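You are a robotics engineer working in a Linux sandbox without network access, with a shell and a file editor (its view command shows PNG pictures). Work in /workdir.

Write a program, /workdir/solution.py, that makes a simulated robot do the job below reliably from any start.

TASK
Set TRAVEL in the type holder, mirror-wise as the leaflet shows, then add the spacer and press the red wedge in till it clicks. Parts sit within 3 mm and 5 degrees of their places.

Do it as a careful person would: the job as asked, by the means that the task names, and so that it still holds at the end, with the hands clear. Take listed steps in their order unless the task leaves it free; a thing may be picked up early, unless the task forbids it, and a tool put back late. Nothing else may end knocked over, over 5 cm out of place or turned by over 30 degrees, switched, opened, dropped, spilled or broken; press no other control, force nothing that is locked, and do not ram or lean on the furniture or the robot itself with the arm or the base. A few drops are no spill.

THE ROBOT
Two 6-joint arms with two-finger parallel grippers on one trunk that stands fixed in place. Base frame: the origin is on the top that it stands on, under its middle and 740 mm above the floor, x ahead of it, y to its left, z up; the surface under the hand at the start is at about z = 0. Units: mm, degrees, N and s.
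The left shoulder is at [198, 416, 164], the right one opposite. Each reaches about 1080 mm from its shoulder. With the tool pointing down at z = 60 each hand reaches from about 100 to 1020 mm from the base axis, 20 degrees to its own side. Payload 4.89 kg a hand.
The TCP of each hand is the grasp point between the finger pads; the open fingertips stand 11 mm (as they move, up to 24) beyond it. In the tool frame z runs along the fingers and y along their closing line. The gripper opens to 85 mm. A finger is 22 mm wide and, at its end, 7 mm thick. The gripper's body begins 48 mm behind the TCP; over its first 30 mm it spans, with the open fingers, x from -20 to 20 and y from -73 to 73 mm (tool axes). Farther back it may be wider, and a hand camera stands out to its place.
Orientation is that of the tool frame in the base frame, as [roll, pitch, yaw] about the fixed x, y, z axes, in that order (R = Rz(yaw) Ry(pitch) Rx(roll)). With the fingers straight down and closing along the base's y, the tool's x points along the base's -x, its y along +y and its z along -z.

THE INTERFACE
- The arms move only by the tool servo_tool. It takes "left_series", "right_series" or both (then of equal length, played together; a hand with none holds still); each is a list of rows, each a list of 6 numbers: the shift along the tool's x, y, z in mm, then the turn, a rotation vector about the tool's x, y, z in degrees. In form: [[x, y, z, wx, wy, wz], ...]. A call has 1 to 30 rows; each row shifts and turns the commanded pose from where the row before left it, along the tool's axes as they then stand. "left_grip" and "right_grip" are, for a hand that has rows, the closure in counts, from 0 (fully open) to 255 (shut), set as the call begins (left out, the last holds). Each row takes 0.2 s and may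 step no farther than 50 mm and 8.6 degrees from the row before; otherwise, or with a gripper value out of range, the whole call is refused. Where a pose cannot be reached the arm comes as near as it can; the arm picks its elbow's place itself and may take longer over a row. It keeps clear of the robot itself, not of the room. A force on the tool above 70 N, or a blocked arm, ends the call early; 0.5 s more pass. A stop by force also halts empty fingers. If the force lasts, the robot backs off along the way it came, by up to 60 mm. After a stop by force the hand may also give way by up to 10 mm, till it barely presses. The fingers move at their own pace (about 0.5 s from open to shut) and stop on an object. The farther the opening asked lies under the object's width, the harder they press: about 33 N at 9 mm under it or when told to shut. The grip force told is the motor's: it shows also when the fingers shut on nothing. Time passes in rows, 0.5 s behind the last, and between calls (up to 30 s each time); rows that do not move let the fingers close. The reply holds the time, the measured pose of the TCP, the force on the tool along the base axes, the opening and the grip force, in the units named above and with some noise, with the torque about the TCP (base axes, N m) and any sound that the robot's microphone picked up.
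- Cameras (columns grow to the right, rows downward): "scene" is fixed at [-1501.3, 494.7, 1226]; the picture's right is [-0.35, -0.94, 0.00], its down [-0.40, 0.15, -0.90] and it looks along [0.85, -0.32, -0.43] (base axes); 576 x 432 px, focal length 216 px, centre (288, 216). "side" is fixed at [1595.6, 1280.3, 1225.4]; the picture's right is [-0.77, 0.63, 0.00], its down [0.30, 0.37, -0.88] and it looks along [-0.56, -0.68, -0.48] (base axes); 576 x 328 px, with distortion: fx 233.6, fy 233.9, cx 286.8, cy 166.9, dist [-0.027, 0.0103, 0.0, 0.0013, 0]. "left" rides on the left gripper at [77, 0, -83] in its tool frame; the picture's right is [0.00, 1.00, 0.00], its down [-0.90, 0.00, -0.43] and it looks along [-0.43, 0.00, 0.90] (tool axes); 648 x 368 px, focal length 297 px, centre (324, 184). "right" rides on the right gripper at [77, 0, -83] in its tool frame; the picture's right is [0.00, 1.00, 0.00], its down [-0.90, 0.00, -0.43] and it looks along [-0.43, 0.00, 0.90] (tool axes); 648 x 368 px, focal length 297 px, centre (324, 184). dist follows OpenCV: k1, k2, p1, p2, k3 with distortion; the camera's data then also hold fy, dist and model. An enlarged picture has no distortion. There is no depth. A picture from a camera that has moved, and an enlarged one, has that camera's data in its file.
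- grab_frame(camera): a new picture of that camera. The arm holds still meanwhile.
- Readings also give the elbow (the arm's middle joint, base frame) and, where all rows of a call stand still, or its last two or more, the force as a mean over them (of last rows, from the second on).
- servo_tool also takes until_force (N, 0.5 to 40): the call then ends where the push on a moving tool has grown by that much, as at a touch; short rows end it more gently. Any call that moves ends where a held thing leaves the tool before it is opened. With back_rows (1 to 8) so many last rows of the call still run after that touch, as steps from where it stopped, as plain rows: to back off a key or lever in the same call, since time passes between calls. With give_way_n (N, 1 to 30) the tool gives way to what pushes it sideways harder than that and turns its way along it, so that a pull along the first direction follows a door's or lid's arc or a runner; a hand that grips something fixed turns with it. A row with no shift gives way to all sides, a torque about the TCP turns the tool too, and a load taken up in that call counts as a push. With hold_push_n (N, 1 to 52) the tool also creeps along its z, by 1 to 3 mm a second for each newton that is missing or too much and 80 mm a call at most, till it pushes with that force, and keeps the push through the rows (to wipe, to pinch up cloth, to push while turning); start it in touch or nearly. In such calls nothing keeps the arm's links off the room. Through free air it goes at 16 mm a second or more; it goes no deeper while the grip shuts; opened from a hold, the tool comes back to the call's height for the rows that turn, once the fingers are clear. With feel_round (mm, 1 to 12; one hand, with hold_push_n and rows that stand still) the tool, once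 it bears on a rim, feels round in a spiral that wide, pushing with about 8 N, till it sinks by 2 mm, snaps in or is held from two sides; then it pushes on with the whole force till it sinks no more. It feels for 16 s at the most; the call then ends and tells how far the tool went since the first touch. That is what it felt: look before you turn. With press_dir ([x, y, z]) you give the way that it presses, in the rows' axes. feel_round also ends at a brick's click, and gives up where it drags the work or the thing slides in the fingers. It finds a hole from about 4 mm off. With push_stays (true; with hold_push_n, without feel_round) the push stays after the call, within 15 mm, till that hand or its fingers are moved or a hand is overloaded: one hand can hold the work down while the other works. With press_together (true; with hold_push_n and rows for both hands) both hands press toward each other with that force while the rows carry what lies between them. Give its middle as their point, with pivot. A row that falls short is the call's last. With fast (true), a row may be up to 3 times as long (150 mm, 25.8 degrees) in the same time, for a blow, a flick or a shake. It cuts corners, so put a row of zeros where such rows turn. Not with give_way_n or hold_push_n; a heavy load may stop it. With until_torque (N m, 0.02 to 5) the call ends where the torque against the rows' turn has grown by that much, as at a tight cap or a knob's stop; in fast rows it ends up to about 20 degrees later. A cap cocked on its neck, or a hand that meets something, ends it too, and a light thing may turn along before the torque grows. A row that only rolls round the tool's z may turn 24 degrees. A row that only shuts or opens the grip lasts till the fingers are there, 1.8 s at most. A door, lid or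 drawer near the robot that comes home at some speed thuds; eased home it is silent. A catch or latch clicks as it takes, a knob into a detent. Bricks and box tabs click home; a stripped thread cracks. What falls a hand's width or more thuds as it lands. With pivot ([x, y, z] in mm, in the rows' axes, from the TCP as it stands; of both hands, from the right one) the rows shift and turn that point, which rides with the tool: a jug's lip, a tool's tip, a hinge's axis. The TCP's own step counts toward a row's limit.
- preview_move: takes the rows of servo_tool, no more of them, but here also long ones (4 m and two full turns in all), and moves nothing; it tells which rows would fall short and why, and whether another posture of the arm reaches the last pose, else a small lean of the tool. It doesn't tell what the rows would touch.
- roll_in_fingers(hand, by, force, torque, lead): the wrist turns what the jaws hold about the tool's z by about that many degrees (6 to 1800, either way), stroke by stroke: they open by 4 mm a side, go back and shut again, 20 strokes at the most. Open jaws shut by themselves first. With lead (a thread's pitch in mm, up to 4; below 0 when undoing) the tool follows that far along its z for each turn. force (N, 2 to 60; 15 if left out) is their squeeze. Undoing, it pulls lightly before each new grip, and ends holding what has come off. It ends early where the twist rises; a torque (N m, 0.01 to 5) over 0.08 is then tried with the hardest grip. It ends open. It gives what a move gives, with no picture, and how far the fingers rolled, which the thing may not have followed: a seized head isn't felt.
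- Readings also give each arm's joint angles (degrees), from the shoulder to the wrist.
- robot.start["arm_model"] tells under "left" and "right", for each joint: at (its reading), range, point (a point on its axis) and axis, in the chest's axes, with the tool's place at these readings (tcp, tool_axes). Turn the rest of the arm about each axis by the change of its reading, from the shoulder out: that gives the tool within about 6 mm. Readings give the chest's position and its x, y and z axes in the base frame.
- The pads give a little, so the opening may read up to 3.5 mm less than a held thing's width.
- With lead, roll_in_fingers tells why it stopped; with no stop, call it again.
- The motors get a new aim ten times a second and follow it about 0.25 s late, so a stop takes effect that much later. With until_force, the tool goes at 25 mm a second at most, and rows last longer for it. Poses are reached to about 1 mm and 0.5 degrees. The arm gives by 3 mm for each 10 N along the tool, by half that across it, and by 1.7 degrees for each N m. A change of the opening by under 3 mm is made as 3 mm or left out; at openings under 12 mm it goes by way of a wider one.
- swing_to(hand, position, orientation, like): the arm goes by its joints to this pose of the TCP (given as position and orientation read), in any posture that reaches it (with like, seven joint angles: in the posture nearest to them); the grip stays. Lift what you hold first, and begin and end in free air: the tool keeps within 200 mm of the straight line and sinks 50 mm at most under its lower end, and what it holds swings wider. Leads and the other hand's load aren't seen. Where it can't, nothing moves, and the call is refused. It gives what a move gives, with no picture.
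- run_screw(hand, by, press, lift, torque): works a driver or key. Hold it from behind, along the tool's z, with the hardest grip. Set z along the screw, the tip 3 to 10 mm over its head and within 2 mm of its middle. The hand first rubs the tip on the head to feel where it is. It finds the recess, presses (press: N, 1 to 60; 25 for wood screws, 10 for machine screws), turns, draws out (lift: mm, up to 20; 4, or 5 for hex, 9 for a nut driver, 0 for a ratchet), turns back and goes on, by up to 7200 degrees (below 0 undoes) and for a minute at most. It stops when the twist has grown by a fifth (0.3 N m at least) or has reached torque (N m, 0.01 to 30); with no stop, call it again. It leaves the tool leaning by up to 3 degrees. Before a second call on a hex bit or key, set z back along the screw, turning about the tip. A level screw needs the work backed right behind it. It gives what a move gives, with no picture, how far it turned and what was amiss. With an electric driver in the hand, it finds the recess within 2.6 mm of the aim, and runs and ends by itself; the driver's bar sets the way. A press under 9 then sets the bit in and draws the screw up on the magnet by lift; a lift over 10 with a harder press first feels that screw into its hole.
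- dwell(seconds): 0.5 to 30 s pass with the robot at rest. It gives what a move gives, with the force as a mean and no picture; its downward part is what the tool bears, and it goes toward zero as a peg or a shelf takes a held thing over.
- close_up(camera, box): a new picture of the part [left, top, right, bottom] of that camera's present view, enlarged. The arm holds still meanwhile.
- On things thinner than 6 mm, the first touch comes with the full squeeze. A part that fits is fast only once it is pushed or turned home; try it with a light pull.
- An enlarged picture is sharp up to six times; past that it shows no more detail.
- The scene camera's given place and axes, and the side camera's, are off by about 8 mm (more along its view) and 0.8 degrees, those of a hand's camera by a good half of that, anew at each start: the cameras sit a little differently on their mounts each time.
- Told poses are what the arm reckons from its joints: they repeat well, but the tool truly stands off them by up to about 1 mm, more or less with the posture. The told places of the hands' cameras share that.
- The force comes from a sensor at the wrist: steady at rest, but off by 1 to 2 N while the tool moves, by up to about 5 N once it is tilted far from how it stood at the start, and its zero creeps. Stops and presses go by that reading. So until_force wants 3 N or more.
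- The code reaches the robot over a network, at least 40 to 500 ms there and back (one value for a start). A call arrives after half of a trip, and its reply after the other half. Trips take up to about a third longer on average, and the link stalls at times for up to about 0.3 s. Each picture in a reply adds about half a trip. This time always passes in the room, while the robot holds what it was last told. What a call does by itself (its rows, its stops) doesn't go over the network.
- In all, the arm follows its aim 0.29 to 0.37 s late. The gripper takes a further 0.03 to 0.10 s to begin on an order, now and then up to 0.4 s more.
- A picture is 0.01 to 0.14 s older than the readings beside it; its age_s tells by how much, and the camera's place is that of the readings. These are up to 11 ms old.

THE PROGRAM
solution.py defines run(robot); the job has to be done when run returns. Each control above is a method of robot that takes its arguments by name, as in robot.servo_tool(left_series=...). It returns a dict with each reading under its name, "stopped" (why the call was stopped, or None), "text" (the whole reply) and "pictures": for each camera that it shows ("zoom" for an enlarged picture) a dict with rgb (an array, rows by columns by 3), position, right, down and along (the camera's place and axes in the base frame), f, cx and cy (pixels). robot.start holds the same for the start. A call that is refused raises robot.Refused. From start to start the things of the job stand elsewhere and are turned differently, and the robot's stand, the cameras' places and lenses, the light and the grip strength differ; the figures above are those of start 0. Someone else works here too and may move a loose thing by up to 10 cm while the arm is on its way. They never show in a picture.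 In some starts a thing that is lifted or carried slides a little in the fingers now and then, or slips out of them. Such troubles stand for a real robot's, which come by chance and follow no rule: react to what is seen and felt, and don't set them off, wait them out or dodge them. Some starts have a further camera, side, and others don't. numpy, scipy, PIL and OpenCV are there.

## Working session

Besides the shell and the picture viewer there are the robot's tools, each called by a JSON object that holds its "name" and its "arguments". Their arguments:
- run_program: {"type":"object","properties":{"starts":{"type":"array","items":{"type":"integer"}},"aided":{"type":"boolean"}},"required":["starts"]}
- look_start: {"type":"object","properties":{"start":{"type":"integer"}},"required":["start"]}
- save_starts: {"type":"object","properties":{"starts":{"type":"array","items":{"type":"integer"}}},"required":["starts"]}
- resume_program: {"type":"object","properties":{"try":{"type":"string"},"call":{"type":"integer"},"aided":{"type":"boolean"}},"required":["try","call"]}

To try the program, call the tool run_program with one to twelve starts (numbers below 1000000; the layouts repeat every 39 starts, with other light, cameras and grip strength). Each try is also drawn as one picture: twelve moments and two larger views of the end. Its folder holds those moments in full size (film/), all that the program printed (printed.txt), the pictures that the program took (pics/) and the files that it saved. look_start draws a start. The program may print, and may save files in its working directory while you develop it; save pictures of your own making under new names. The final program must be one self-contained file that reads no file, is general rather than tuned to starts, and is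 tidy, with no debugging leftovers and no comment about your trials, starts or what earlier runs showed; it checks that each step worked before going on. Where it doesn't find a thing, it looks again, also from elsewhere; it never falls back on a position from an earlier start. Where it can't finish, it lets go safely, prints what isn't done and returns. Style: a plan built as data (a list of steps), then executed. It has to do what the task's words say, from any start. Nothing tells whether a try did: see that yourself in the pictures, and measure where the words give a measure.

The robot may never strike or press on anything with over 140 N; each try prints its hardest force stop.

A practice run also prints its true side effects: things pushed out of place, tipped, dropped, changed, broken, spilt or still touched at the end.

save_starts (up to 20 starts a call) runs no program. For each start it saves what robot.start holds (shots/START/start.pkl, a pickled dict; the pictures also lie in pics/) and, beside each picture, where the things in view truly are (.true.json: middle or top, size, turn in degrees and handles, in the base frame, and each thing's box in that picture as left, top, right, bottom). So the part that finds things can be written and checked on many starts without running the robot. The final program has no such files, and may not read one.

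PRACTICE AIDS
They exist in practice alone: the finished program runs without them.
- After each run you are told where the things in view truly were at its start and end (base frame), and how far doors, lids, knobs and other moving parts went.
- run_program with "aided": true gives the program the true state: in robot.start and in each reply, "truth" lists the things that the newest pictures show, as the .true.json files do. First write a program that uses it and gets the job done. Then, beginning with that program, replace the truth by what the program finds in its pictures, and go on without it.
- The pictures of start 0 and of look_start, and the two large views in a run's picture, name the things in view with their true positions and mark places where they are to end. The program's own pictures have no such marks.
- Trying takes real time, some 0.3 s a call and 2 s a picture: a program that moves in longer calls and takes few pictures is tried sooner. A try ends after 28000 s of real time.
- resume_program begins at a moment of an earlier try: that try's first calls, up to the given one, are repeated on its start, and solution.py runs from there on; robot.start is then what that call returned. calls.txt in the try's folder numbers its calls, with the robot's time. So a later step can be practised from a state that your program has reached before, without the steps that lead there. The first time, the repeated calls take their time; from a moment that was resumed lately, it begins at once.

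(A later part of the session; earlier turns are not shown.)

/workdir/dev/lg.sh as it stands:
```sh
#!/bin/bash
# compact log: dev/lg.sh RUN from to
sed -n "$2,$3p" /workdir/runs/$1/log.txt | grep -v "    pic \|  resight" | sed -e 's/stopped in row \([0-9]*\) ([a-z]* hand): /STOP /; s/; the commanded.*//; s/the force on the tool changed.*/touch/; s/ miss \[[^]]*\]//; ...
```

{"name": "run_program", "arguments": {"starts": [6,8,9,11,12,14,15,16], "aided": true}}

```text
start 6: the program ran to its end; ended at 647 s after 268 calls; force stops 0; side effects: none; picture: runs/030_start6/film.png
truly, at the start (base frame, mm): brass letter t type middle [286.0, 651.0, 17.0], turned -88.0 degrees; brass letter r type middle [334.0, 527.0, 17.0], turned 92.0 degrees; brass letter a type middle [372.0, 655.0, 17.0], turned 92.0 degrees; brass letter v type middle [287.0, 609.0, 17.0], turned -88.0 degrees; brass letter e type middle [373.0, 613.0, 17.0], turned -88.0 degrees; brass letter l type middle [329.0, 653.0, 17.0], turned 2.0 degrees; passport cover middle [410.0, 35.0, 5.0], turned -94.0 degrees; foil order slip middle [535.0, 30.0, 0.0], turned -96.0 degrees; wooden palm middle [420.0, -213.0, 57.0], turned -90.0 degrees; palm block middle [420.0, -218.0, 15.0], turned -90.0 degrees; finger block middle [285.0, -185.0, 10.0], turned -90.0 degrees; foil stamp leaflet middle [574.0, 381.0, 133.0], turned -99.0 degrees; brass letter n type middle [330.0, 611.0, 17.0], turned -88.0 degrees
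truly, at the end (base frame, mm): brass letter t type middle [320.0, 290.0, 38.0], turned -90.0 degrees; brass letter r type middle [320.0, 306.0, 38.0], turned -90.0 degrees; brass letter a type middle [320.0, 322.0, 38.0], turned -90.0 degrees; brass letter v type middle [320.0, 338.0, 38.0], turned -90.0 degrees; brass letter e type middle [320.0, 354.0, 38.0], turned -90.0 degrees; brass letter l type middle [320.0, 368.0, 38.0], turned -90.0 degrees; steel spacer middle [320.0, 381.0, 36.0], turned -90.0 degrees; red locking wedge middle [320.0, 396.0, 37.0], turned -90.0 degrees; brass letter y type middle [291.0, 525.0, 17.0], turned -88.0 degrees; brass letter k type middle [377.0, 529.0, 17.0], turned 2.0 degrees; foil stamp leaflet middle [574.0, 381.0, 133.0], turned -99.0 degrees; brass letter p type middle [332.0, 569.0, 17.0], turned -88.0 degrees; brass letter w type middle [289.0, 567.0, 17.0], turned 92.0 degrees; brass letter f type middle [375.0, 571.0, 17.0], turned -88.0 degrees; type case middle [331.0, 590.0, 6.0], turned -88.0 degrees; brass letter n type middle [330.0, 611.0, 17.0], turned -88.0 degrees
TRAVEL is set and the wedge has clicked in.
85 pics 405s swing 180

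start 8: the program ran to its end; ended at 746 s after 374 calls; force stops 0; side effects: none; picture: runs/030_start8/film.png
truly, at the start (base frame, mm): brass letter t type middle [457.0, 347.0, 17.0], turned -153.0 degrees; brass letter r type middle [363.0, 252.0, 17.0], turned 27.0 degrees; brass letter a type middle [495.0, 271.0, 17.0], turned 27.0 degrees; brass letter v type middle [419.0, 329.0, 17.0], turned -153.0 degrees; brass letter e type middle [458.0, 252.0, 17.0], turned -153.0 degrees; brass letter l type middle [476.0, 309.0, 17.0], turned -63.0 degrees; steel spacer middle [167.0, 208.0, 10.0], turned 43.0 degrees; foil stamp leaflet middle [504.0, 13.0, 133.0], turned -133.0 degrees; brass letter w type middle [382.0, 310.0, 17.0], turned 27.0 degrees; brass letter n type middle [438.0, 290.0, 17.0], turned -153.0 degrees; brass letter p type middle [401.0, 271.0, 17.0], turned -153.0 degrees; type case middle [420.0, 281.0, 6.0], turned -153.0 degrees; brass letter y type middle [344.0, 291.0, 17.0], turned -153.0 degrees; brass letter f type middle [420.0, 233.0, 17.0], turned -153.0 degrees
truly, at the end (base frame, mm): brass letter t type middle [219.0, 120.0, 38.0], turned -135.0 degrees; brass letter r type middle [230.0, 131.0, 38.0], turned -135.0 degrees; brass letter a type middle [242.0, 143.0, 38.0], turned -135.0 degrees; brass letter v type middle [253.0, 155.0, 38.0], turned -135.0 degrees; brass letter e type middle [264.0, 165.0, 38.0], turned -135.0 degrees; brass letter l type middle [274.0, 176.0, 38.0], turned -135.0 degrees; steel spacer middle [284.0, 185.0, 36.0], turned -135.0 degrees; red locking wedge middle [294.0, 195.0, 37.0], turned -135.0 degrees; brass letter k type middle [383.0, 214.0, 17.0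], turned -63.0 degrees; brass letter y type middle [344.0, 291.0, 17.0], turned -153.0 degrees; brass letter f type middle [420.0, 233.0, 17.0], turned -153.0 degrees; brass letter p type middle [401.0, 271.0, 17.0], turned -153.0 degrees; brass letter w type middle [382.0, 310.0, 17.0], turned 27.0 degrees; type case middle [420.0, 281.0, 6.0], turned -153.0 degrees; brass letter n type middle [439.0, 290.0, 17.0], turned -153.0 degrees; foil stamp leaflet middle [504.0, 13.0, 133.0], turned -133.0 degrees
set the T: stopped in row 6 (left hand): the held thing left the tool; the commanded pose is now the measured one
set the T: stopped in row 3 (left hand): the held thing left the tool; the commanded pose is now the measured one
set the spacer: stopped in row 6 (left hand): the held thing left the tool; the commanded pose is now the measured one
TRAVEL is set and the wedge has clicked in.
138 pics 507s swing 5

start 9: the program ran to its end; ended at 866 s after 411 calls; force stops 0; side effects: none; picture: runs/030_start9/film.png
truly, at the start (base frame, mm): brass letter t type middle [271.0, 671.0, 17.0], turned -86.0 degrees; brass letter r type middle [322.0, 549.0, 17.0], turned 94.0 degrees; brass letter a type middle [356.0, 677.0, 17.0], turned 94.0 degrees; brass letter v type middle [273.0, 629.0, 17.0], turned -86.0 degrees; brass letter e type middle [359.0, 635.0, 17.0], turned -86.0 degrees; brass letter l type middle [314.0, 674.0, 17.0], turned 4.0 degrees; passport cover middle [410.0, 35.0, 5.0], turned -94.0 degrees; foil order slip middle [535.0, 30.0, 0.0], turned -96.0 degrees; wooden palm middle [420.0, -213.0, 57.0], turned -90.0 degrees; palm block middle [420.0, -218.0, 15.0], turned -90.0 degrees; finger block middle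 [285.0, -185.0, 10.0], turned -90.0 degrees; foil stamp leaflet middle [585.0, 372.0, 133.0], turned -92.0 degrees
truly, at the end (base frame, mm): brass letter t type middle [320.0, 290.0, 38.0], turned -90.0 degrees; brass letter r type middle [320.0, 306.0, 38.0], turned -90.0 degrees; brass letter a type middle [320.0, 322.0, 38.0], turned -90.0 degrees; brass letter v type middle [320.0, 338.0, 38.0], turned -90.0 degrees; brass letter e type middle [320.0, 354.0, 38.0], turned -90.0 degrees; brass letter l type middle [320.0, 368.0, 38.0], turned -90.0 degrees; steel spacer middle [320.0, 381.0, 36.0], turned -90.0 degrees; red locking wedge middle [320.0, 396.0, 37.0], turned -90.0 degrees; brass letter y type middle [279.0, 546.0, 17.0], turned -86.0 degrees; brass letter k type middle [365.0, 551.0, 17.0], turned 4.0 degrees; foil stamp leaflet middle [585.0, 372.0, 133.0], turned -92.0 degrees; brass letter p type middle [319.0, 590.0, 17.0], turned -86.0 degrees; brass letter w type middle [276.0, 586.0, 17.0], turned 92.0 degrees; brass letter f type middle [362.0, 593.0, 17.0], turned -86.0 degrees; type case middle [318.0, 611.0, 6.0], turned -86.0 degrees; passport cover middle [410.0, 35.0, 5.0], turned -94.0 degrees
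set the V: stopped in row 6 (left hand): the held thing left the tool; the commanded pose is now the measured one
set the wedge: stopped in row 3 (right hand): the held thing left the tool; the commanded pose is now the measured one
set the wedge: it did not stay as it was put
TRAVEL is set and the wedge has clicked in.
134 pics 595s swing 180

start 11: the program ran to its end; ended at 514 s after 269 calls; force stops 0; side effects: none; picture: runs/030_start11/film.png
truly, at the start (base frame, mm): brass letter t type middle [378.0, 446.0, 17.0], turned -170.0 degrees; brass letter r type middle [262.0, 382.0, 17.0], turned 10.0 degrees; brass letter a type middle [393.0, 361.0, 17.0], turned 10.0 degrees; brass letter v type middle [337.0, 438.0, 17.0], turned -170.0 degrees; brass letter e type middle [352.0, 354.0, 17.0], turned -170.0 degrees; brass letter l type middle [386.0, 403.0, 17.0], turned -80.0 degrees; foil stamp leaflet middle [495.0, 55.0, 133.0], turned -150.0 degrees
truly, at the end (base frame, mm): brass letter t type middle [219.0, 120.0, 38.0], turned -135.0 degrees; brass letter r type middle [230.0, 131.0, 38.0], turned -135.0 degrees; brass letter a type middle [242.0, 143.0, 38.0], turned -135.0 degrees; brass letter v type middle [253.0, 154.0, 38.0], turned -135.0 degrees; brass letter e type middle [264.0, 165.0, 38.0], turned -135.0 degrees; brass letter l type middle [274.0, 176.0, 38.0], turned -135.0 degrees; steel spacer middle [284.0, 185.0, 36.0], turned 45.0 degrees; red locking wedge middle [294.0, 195.0, 37.0], turned -135.0 degrees; brass letter k type middle [269.0, 339.0, 17.0], turned -80.0 degrees; brass letter f type middle [311.0, 346.0, 17.0], turned -170.0 degrees; foil stamp leaflet middle [495.0, 55.0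, 133.0], turned -150.0 degrees; brass letter p type middle [303.0, 389.0, 17.0], turned -170.0 degrees; type case middle [324.0, 392.0, 6.0], turned -170.0 degrees; brass letter n type middle [345.0, 396.0, 17.0], turned -170.0 degrees; brass letter y type middle [254.0, 424.0, 17.0], turned -170.0 degrees; brass letter w type middle [296.0, 431.0, 17.0], turned 10.0 degrees
TRAVEL is set and the wedge has clicked in.
86 pics 356s swing 5

start 12: the program ran to its end; ended at 523 s after 289 calls; force stops 0; side effects: none; picture: runs/030_start12/film.png
truly, at the start (base frame, mm): brass letter a type middle [417.0, 319.0, 17.0], turned 16.0 degrees; foil stamp leaflet middle [477.0, 18.0, 133.0], turned -139.0 degrees
truly, at the end (base frame, mm): brass letter t type middle [219.0, 120.0, 38.0], turned -135.0 degrees; brass letter r type middle [230.0, 131.0, 38.0], turned -135.0 degrees; brass letter a type middle [242.0, 143.0, 38.0], turned -135.0 degrees; brass letter v type middle [253.0, 155.0, 38.0], turned -135.0 degrees; brass letter e type middle [264.0, 165.0, 38.0], turned -135.0 degrees; brass letter l type middle [275.0, 175.0, 38.0], turned -135.0 degrees; steel spacer middle [284.0, 185.0, 36.0], turned -135.0 degrees; red locking wedge middle [294.0, 195.0, 37.0], turned -135.0 degrees; brass letter k type middle [296.0, 285.0, 17.0], turned -74.0 degrees; brass letter f type middle [336.0, 296.0, 17.0], turned -164.0 degrees; brass letter p type middle [324.0, 338.0, 17.0], turned -164.0 degrees; brass letter y type middle [272.0, 368.0, 17.0], turned -164.0 degrees; type case middle [345.0, 343.0, 6.0], turned -164.0 degrees; foil stamp leaflet middle [477.0, 18.0, 133.0], turned -139.0 degrees; brass letter n type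 middle [365.0, 349.0, 17.0], turned -164.0 degrees; brass letter w type middle [313.0, 379.0, 17.0], turned 16.0 degrees
set the V: the fingers are 5.9 mm apart: the part is not squarely between them
TRAVEL is set and the wedge has clicked in.
95 pics 365s swing 5

start 14: the program ran to its end; ended at 572 s after 299 calls; force stops 0; side effects: none; picture: runs/030_start14/film.png
truly, at the start (base frame, mm): brass letter t type middle [312.0, 404.0, 17.0], turned -105.0 degrees; brass letter r type middle [322.0, 271.0, 17.0], turned 75.0 degrees; brass letter a type middle [396.0, 382.0, 17.0], turned 75.0 degrees; brass letter v type middle [302.0, 363.0, 17.0], turned -105.0 degrees; brass letter e type middle [385.0, 341.0, 17.0], turned -105.0 degrees; brass letter l type middle [354.0, 393.0, 17.0], turned -15.0 degrees; steel spacer middle [143.0, 21.0, 10.0], turned 25.0 degrees; red locking wedge middle [65.0, 138.0, 4.0], turned 83.0 degrees; brass letter n type middle [343.0, 352.0, 17.0], turned -105.0 degrees; foil stamp leaflet middle [473.0, 48.0, 133.0], turned -151.0 degrees; type case middle [338.0, 332.0, 6.0], turned -105.0 degrees; brass letter p type middle [333.0, 311.0, 17.0], turned -105.0 degrees
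truly, at the end (base frame, mm): brass letter t type middle [219.0, 120.0, 38.0], turned -135.0 degrees; brass letter r type middle [230.0, 131.0, 38.0], turned -135.0 degrees; brass letter a type middle [242.0, 143.0, 38.0], turned -135.0 degrees; brass letter v type middle [253.0, 155.0, 38.0], turned -135.0 degrees; brass letter e type middle [264.0, 165.0, 38.0], turned -135.0 degrees; brass letter l type middle [275.0, 176.0, 38.0], turned -135.0 degrees; steel spacer middle [284.0, 185.0, 36.0], turned -135.0 degrees; red locking wedge middle [294.0, 195.0, 37.0], turned -135.0 degrees; brass letter y type middle [281.0, 282.0, 17.0], turned -105.0 degrees; foil stamp leaflet middle [473.0, 48.0, 133.0], turned -151.0 degrees; type case middle [338.0, 332.0, 6.0], turned -105.0 degrees; passport cover middle [103.0, -124.0, 5.0], turned -139.0 degrees; foil order slip middle [187.0, -216.0, 0.0], turned -141.0 degrees
set the wedge: stopped in row 6 (left hand): the held thing left the tool; the commanded pose is now the measured one
TRAVEL is set and the wedge has clicked in.
93 pics 430s swing 5

start 15: the program ran to its end; ended at 437 s after 244 calls; force stops 0; side effects: none; picture: runs/030_start15/film.png
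truly, at the start (base frame, mm): brass letter t type middle [370.0, 432.0, 17.0], turned -124.0 degrees; brass letter r type middle [335.0, 303.0, 17.0], turned 56.0 degrees; brass letter a type middle [442.0, 383.0, 17.0], turned 56.0 degrees; brass letter v type middle [347.0, 397.0, 17.0], turned -124.0 degrees; brass letter e type middle [418.0, 349.0, 17.0], turned -124.0 degrees; brass letter l type middle [406.0, 407.0, 17.0], turned -34.0 degrees; brass letter n type middle [382.0, 373.0, 17.0], turned -124.0 degrees; type case middle [371.0, 355.0, 6.0], turned -124.0 degrees; brass letter p type middle [359.0, 338.0, 17.0], turned -124.0 degrees; brass letter f type middle [395.0, 314.0, 17.0], turned -124.0 degrees; brass letter w type middle [323.0, 362.0, 17.0], turned 56.0 degrees; foil stamp leaflet middle [490.0, 59.0, 133.0], turned -147.0 degrees; brass letter k type middle [371.0, 279.0, 17.0], turned -34.0 degrees
truly, at the end (base frame, mm): brass letter t type middle [219.0, 120.0, 38.0], turned -135.0 degrees; brass letter r type middle [230.0, 131.0, 38.0], turned -135.0 degrees; brass letter a type middle [242.0, 143.0, 38.0], turned -135.0 degrees; brass letter v type middle [253.0, 155.0, 38.0], turned -135.0 degrees; brass letter e type middle [264.0, 165.0, 38.0], turned -135.0 degrees; brass letter l type middle [275.0, 175.0, 38.0], turned -135.0 degrees; steel spacer middle [284.0, 185.0, 36.0], turned -135.0 degrees; red locking wedge middle [294.0, 195.0, 37.0], turned -135.0 degrees; brass letter k type middle [371.0, 279.0, 17.0], turned -34.0 degrees; brass letter y type middle [300.0, 327.0, 17.0], turned -124.0 degrees; brass letter f type middle [395.0, 314.0, 17.0], turned -124.0 degrees; brass letter p type middle [359.0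, 338.0, 17.0], turned -124.0 degrees; foil stamp leaflet middle [490.0, 59.0, 133.0], turned -147.0 degrees; brass letter w type middle [323.0, 362.0, 17.0], turned 56.0 degrees; type case middle [371.0, 355.0, 6.0], turned -124.0 degrees; brass letter n type middle [382.0, 373.0, 17.0], turned -124.0 degrees
TRAVEL is set and the wedge has clicked in.
72 pics 306s swing 5

start 16: the program ran to its end; ended at 630 s after 321 calls; force stops 0; side effects: none; picture: runs/030_start16/film.png
truly, at the start (base frame, mm): brass letter t type middle [365.0, 683.0, 17.0], turned -120.0 degrees; brass letter r type middle [339.0, 552.0, 17.0], turned 60.0 degrees; brass letter a type middle [440.0, 640.0, 17.0], turned 60.0 degrees; brass letter v type middle [344.0, 646.0, 17.0], turned -120.0 degrees; brass letter e type middle [419.0, 603.0, 17.0], turned -120.0 degrees; brass letter l type middle [402.0, 661.0, 17.0], turned -30.0 degrees; passport cover middle [410.0, 35.0, 5.0], turned -94.0 degrees; foil order slip middle [535.0, 30.0, 0.0], turned -96.0 degrees; wooden palm middle [420.0, -213.0, 57.0], turned -90.0 degrees; palm block middle [420.0, -218.0, 15.0], turned -90.0 degrees; brass letter w type middle [323.0, 610.0, 17.0], turned 60.0 degrees; finger block middle [285.0, -185.0, 10.0], turned -90.0 degrees; brass letter n type middle [381.0, 625.0, 17.0], turned -120.0 degrees; brass letter y type middle [302.0, 574.0, 17.0], turned -120.0 degrees; foil stamp leaflet middle [613.0, 351.0, 133.0], turned -88.0 degrees; type case middle [371.0, 607.0, 6.0], turned -120.0 degrees
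truly, at the end (base frame, mm): brass letter t type middle [320.0, 290.0, 38.0], turned -90.0 degrees; brass letter r type middle [320.0, 306.0, 38.0], turned -90.0 degrees; brass letter a type middle [320.0, 322.0, 38.0], turned -90.0 degrees; brass letter v type middle [320.0, 338.0, 38.0], turned -90.0 degrees; brass letter e type middle [320.0, 354.0, 38.0], turned -90.0 degrees; brass letter l type middle [320.0, 368.0, 38.0], turned -90.0 degrees; steel spacer middle [320.0, 381.0, 36.0], turned 90.0 degrees; red locking wedge middle [320.0, 396.0, 37.0], turned -90.0 degrees; brass letter k type middle [377.0, 531.0, 17.0], turned -30.0 degrees; brass letter y type middle [302.0, 574.0, 17.0], turned -120.0 degrees; brass letter f type middle [398.0, 567.0, 17.0], turned -120.0 degrees; foil stamp leaflet middle [613.0, 351.0, 133.0], turned -88.0 degrees; brass letter p type middle [360.0, 588.0, 17.0], turned -120.0 degrees; brass letter w type middle [323.0, 610.0, 17.0], turned 60.0 degrees; type case middle [371.0, 607.0, 6.0], turned -120.0 degrees; brass letter n type middle [381.0, 625.0, 17.0], turned -120.0 degrees
set the spacer: stopped in row 14 (right hand): the held thing left the tool; the commanded pose is now the measured one
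TRAVEL is set and the wedge has clicked in.
104 pics 433s swing 180
```

```bash
cd /workdir; cat > dev/tr.sh <<'EOF'
#!/bin/bash
# dev/tr.sh RUN PATTERN before after : log round a trouble
for n in $(grep -n "TROUBLE.*$2" /workdir/runs/$1/log.txt | cut -d: -f1); do /workdir/dev/lg.sh $1 $((n-$3)) $((n+$4)); echo ----; done
EOF
chmod +x dev/tr.sh; dev/tr.sh 030_start9 "did not stay" 60 32; dev/tr.sh 030_start12 "apart" 18 40
```

```text
 438.3 send right 17 open 85.0 -> [183.9 203.2 177 ][180 15.8 -89.8] F [1 1 -0.6] w 85.3 
 441.5 send right 15 open 85.0 -> [95.4 254.4 177.2][179.8 15.9 -150.3] F [1.2 1.1 -0.3] w 85.3 
 444.4 send right 16 open 85.0 -> [216.8 305.2 203.3][-180 -25.5 -179.8] F [1.1 0.7 0 ] w 85.3 
 461.7 confirms pic106 wedge Fit([183.7 304.6 21.7][-179.7 0.3 92.4] 0.78 191) True 
 461.7 read_letters pic111
 465.6 next_move -> [right,[183.7 304.6 21.7][-179.7 0.3 92.4],G([-18.9 0 -7.9][0 -45 180] w17 c55),[239.5 195.5 7 ][150 90 0]]
 465.6 pick wedge [183.7 304.6 21.7][-179.7 0.3 92.4] G([-18.9 0 -7.9][0 -45 180] w17 c55)
 475.8 send right 20 open 25.0 -> [183.8 285.4 79.8][179.7 44.8 -87.7] F [0.6 1 -0.1] w 25.5 
 476.5 confirms pic113 wedge Fit([185.1 305.5 21.4][-179.7 0.3 91 ] 0.85 49) True 
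 477.2 send right 3 -> [185.4 286.2 58.8][179.6 44.8 -89.3] F [1 1 0.4] w 25.5 
 478.1 send right 6 {'uf': 5} -> [185.3 286.3 29.8][179.6 44.8 -89.3] F [1 0 0.5] w 25.5 
 478.8 send right 1 open 5.0 -> [185.4 286.3 29.8][179.7 44.8 -89.3] F [1 0.4 0.9] w 16.9 
 480.1 send right 6 -> [185.4 286.3 79.3][179.3 44.4 -89.6] F [1.2 0.9 0 ] w 16.9 
 480.1 put_down wedge G([-18.9 0 -7.9][0 -45 180] w17 c55) [239.5 195.5 7 ][150 90 0]
 484.3 send right 23 -> [246.1 200.4 75.2][179.8 -45.3 -149.7] F [1.5 0.4 0.5] w 16.9 
 484.8 held pic114 wedge 1.00 [-0.76 1.31 0.78 0 -0.73 -0 ]
 485.9 send right 3 -> [245.6 200.9 42 ][-180 -44.7 -150.3] F [2 -0.3 0.6] w 16.9 
 487.9 send right 10 {'uf': 4} -> [245 200.1 24.4][-180 -44.8 -149.8] F [1.9 0 1.6] w 16.9 STOP touch
 487.9 release wedge G([-18.9 -1.3 -7.9][0 -45 180] w17 c55) [239.5 195.5 7 ][150 90 0]
 488.5 send right 1 open 24.0 -> [245 200 24.3][-179.9 -44.8 -149.8] F [1.6 -0.2 0.9] w 23.7 
 489.3 send right 4 -> [245.1 200.5 74.8][-179.9 -44.7 -149.8] F [2.1 0.1 0.1] w 23.7 
 489.9 confirms pic115 wedge Fit([238.2 195.4 6.8][149.8 90 0 ] 1.00 52) True 
 489.9 STEP set the wedge call 339
 489.9 advance wedge
 490.1 next_move -> [left,[239.5 195.5 7 ][150 90 0],G([-20.7 0 23 ][180 -60 0] w17 c60),[190 340 0.3][0 0 120]]
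 493.4 send right 26 -> [400.4 -299.7 399.3][-179.9 -0.3 179.8] F [1.9 1.3 -0.3] w 23.7 
 493.4 pick wedge [239.5 195.5 7 ][150 90 0] G([-20.7 0 23 ][180 -60 0] w17 c60)
 497.0 send left 30 open 25.0 -> [247.9 761 316 ][169.9 6.9 -79.1] F [-0.5 0.6 -0.2] w 23.9 
 500.4 send left 30 open 25.0 -> [218.7 185 77.7][180 30.2 -150.1] F [-1 1 0.5] w 23.9 
 501.2 confirms pic116 wedge Fit([237.7 196.5 6.9][150 90 0] 1.00 81) True 
 501.9 send left 2 -> [217.7 185.6 57.1][-179.9 30.1 -150 ] F [-0.8 1.2 0.8] w 23.9 
 502.9 send left 6 {'uf': 5} -> [217.6 185.7 27.2][180 30.1 -150 ] F [-1 1.2 0.8] w 23.9 
 503.7 send left 1 open 5.0 -> [217.6 185.7 27.2][-179.9 30.1 -150 ] F [-1.2 1.1 0.9] w 16.9 
 505.2 send left 6 -> [217.4 185 78 ][179.6 29.9 -150.3] F [-0.7 1.4 -0.2] w 16.9 
 505.2 put_down wedge G([-20.7 0 23 ][180 -60 0] w17 c60) [190 340 0.3][0 0 120]
 509.7 send left 24 -> [200 321.7 73 ][-179.7 -60 119.7] F [-0.5 0.9 -1.5] w 16.9 
 510.4 held pic117 wedge 1.00 [0.06 0.13 0.21 -0 -1.52 0 ]
 511.6 send left 3 -> [200.3 322.3 39.4][-179.8 -59.9 119.8] F [-1.9 0.5 -1.7] w 16.9 
 513.6 send left 10 {'uf': 4} -> [201 321.4 22.5][-179.8 -60 119.8] F [-1.2 0.7 -1 ] w 16.9 STOP touch
 513.6 release wedge G([-20.7 -0.1 23 ][180 -60 0] w17 c60) [190 340 0.3][0 0 120]
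 514.3 send left 1 open 24.0 -> [201 321.4 22.4][-179.8 -60 119.8] F [-1 0.5 -1.6] w 23.9 
 515.1 send left 4 -> [200.4 321.4 72.8][-179.8 -59.9 119.8] F [-1.1 0.8 -1.5] w 23.9 
 515.7 confirms pic118 wedge Fit([190.5 339.2 0.3][0 0 119.2] 0.00 -inf) False 
 515.7 lose wedge [190 340 0.28]
 515.7 TROUBLE set the wedge it did not stay as it was put
 515.7 STEP recover call 354
 515.7 recover 
 516.5 send left 3 -> [200.6 321.6 110 ][-179.8 -59.9 119.8] F [-1 1.3 -1 ] w 23.9 
 516.5 STEP set the wedge call 355
 516.5 advance wedge
 516.5 find wedge [[190 340 10.28]]
 519.1 send left 23 -> [138.9 251.1 175.4][179.8 16 -119.9] F [-0.4 1.2 0 ] w 23.9 
 519.7 send left 1 open 85.0 -> [138.9 251.1 175.3][179.8 16 -119.9] F [-0.6 1.1 -0.1] w 85.3 
 521.1 hints pic119 wedge -> [[0.92,[190.02 338.44 11.29]]]
 521.1 inspect wedge [190.02 338.44 11.29]
 523.8 send left 26 open 85.0 -> [207.5 309.3 203.9][179.9 -25.7 120 ] F [-1.1 0.1 -0.8] w 85.3 
 528.0 send left 26 open 85.0 -> [138.8 250.4 177.2][-179.9 15.9 -120 ] F [-0.5 1.3 0.4] w 85.3 
 531.0 send left 16 open 85.0 -> [241.2 249.5 176.7][179.8 15.9 -60.1] F [-1.1 0.2 -0.5] w 85.3 
 533.7 send left 14 open 85.0 -> [226.1 338.4 102.6][179.9 16 -0.1] F [-0.4 -0.5 -0.1] w 85.3 
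 536.8 confirms pic122 wedge Fit([190.5 338.9 -0 ][0 0 119.5] 0.98 279) True 
 536.8 read_letters pic127
 537.9 next_move -> [right,[190.5 338.9 -0 ][0 0 119.5],G([-4.8 0 37.2][180 0 180] w17 c0),None]
 542.5 send left 30 -> [-62.3 790.2 345.8][178 -2.7 -23.2] F [-0.2 0.2 -0.1] w 85.3 
 544.4 send left 14 -> [-300.7 699 379.6][180 0 -29.8] F [0.1 0.5 0.2] w 85.3 
 544.4 pick wedge [190.5 338.9 -0 ][0 0 119.5] G([-4.8 0 37.2][180 0 180] w17 c0)
 547.6 send right 30 open 25.0 -> [192.3 335.6 110.5][179.9 0.1 -60.5] F [2 0.7 -0.2] w 23.7 
 548.2 send right 1 open 25.0 -> [193.3 335.2 87.2][179.8 0 -60.6] F [1.8 0.7 -0.3] w 23.7 
----
 163.4 send left 1 open 24.0 -> [243.9 145.3 64 ][-180 0.1 45.3] F [0.2 0.3 0.1] w 24.1 slot [0.43 0.29 0.23] 
 164.1 send left 4 -> [243.5 145.5 114.4][-180 0.1 45.3] F [-0.1 0.4 -0.8] w 24.1 
 164.7 confirms pic52 A Fit([242.1 143.5 26.6][0 0 -134.6] 0.88 79) leg 0.82 True [-0.35 -0.18 0.01 0 0 0.22]
 164.7 STEP set the V call 120
 164.7 advance V
 165.5 next_move -> [left,[352.4 390.4 5.6][0 0 -164.2],G([-3.8 0 37.2][180 0 0] w17 c0),None]
 165.5 pick V [352.4 390.4 5.6][0 0 -164.2] G([-3.8 0 37.2][180 0 0] w17 c0)
 168.4 send left 30 open 25.0 -> [355 352.5 96.9][180 -0.2 173.5] F [-0.2 -0.3 0.3] w 24.1 
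 169.1 send left 6 open 25.0 -> [355.9 391.9 93.5][179.9 -0.1 -164.3] F [-0.2 -0.2 0 ] w 24.1 
 169.6 confirms pic53 V Fit([352.9 389.7 5.4][0 0 -164.2] 1.00 114) leg 0.80 True 
 169.6 confirms pic53 V Fit([352.9 389.7 5.4][0 0 -164.2] 1.00 114) leg 0.80 True 
 170.3 send left 3 -> [356.4 390.3 73.6][179.9 -0.2 -164.4] F [0.1 0.2 0.6] w 24.1 
 171.1 send left 7 {'uf': 5} -> [356.4 390.4 43.5][179.9 -0.1 -164.4] F [0 0.6 0.5] w 24.1 
 171.7 send left 1 open 5.0 -> [356.4 390.4 43.4][179.9 -0.1 -163.9] F [-0.2 0.4 0.6] w 5.9 
 171.7 TROUBLE set the V the fingers are 5.9 mm apart: the part is not squarely between them
 171.7 STEP recover call 126
 171.7 recover 
 171.7 lose V [356.4 390.4 43.4] [352.9 389.65 5.4 ]
 172.1 send left 1 open 24.0 -> [356.3 390.4 43.4][179.9 -0.1 -163.9] F [0 0.4 0.4] w 24.1 
 172.8 send left 5 -> [356.6 390.3 110.9][179.9 -0.1 -163.9] F [0.3 0.3 -0.5] w 24.1 
 172.8 STEP set the V call 128
 172.8 advance V
 172.8 find V [[356.4 390.4 10.6],[352.9 389.65 10.6 ]]
 174.3 send left 15 -> [304.1 302.7 176 ][-179.6 15.9 -120 ] F [0.6 0.2 0.2] w 24.1 
 174.8 send left 1 open 85.0 -> [304.1 302.7 175.9][-179.7 15.9 -120 ] F [0.5 0.2 0.3] w 85.1 
 177.8 hints pic54 V -> [[0.97,[385.94 389.3 11.69]],[0.33,[451.7 289.85 17.4 ]],[0.00,[230.17 381.01 17.4 ]]]
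 177.8 inspect V [385.94 389.3 11.69]
 180.9 send left 30 open 85.0 -> [334.6 459.8 177.8][-175.9 12.4 131.1] F [-0.4 -0.6 -0.9] w 85.1 
 181.7 send left 4 open 85.0 -> [334.2 477.6 177.7][179.7 16.1 120.2] F [-0.4 -0.9 -0.9] w 85.1 
 185.1 send left 26 open 85.0 -> [297.8 338.1 177.8][-179.9 15.8 -150.2] F [0.3 0.3 -0.1] w 85.1 
 187.8 send left 16 open 85.0 -> [386 286.7 177.9][180 16.2 -89.8] F [0 0.6 0.3] w 85.1 
 191.2 send left 24 open 85.0 -> [395.6 388.8 109.2][180 -0.3 0.1] F [-0.1 -0.1 0.1] w 85.1 
 194.9 confirms pic59 V Fit([383.4 385.6 5.3][0 0 -161.8] 0.90 387) leg 0.69 True 
 194.9 read_letters pic64
 198.4 next_move -> [left,[383.4 385.6 5.3][0 0 -161.8],G([0 0 32.2][180 0 90] w16 c0),[420 200 0.6][0 0 0]]
 198.4 pick V [383.4 385.6 5.3][0 0 -161.8] G([0 0 32.2][180 0 90] w16 c0)
 200.5 send left 14 open 23.85 -> [382.6 385.9 87.7][-179.9 0 -71.8] F [0 0.5 0.2] w 24.1 
 201.0 confirms pic68 V Fit([383.9 385.7 5 ][0 0 -162.2] 1.00 113) leg 0.88 True 
 201.0 confirms pic68 V Fit([383.9 385.7 5 ][0 0 -162.2] 1.00 113) leg 0.88 True 
----
```

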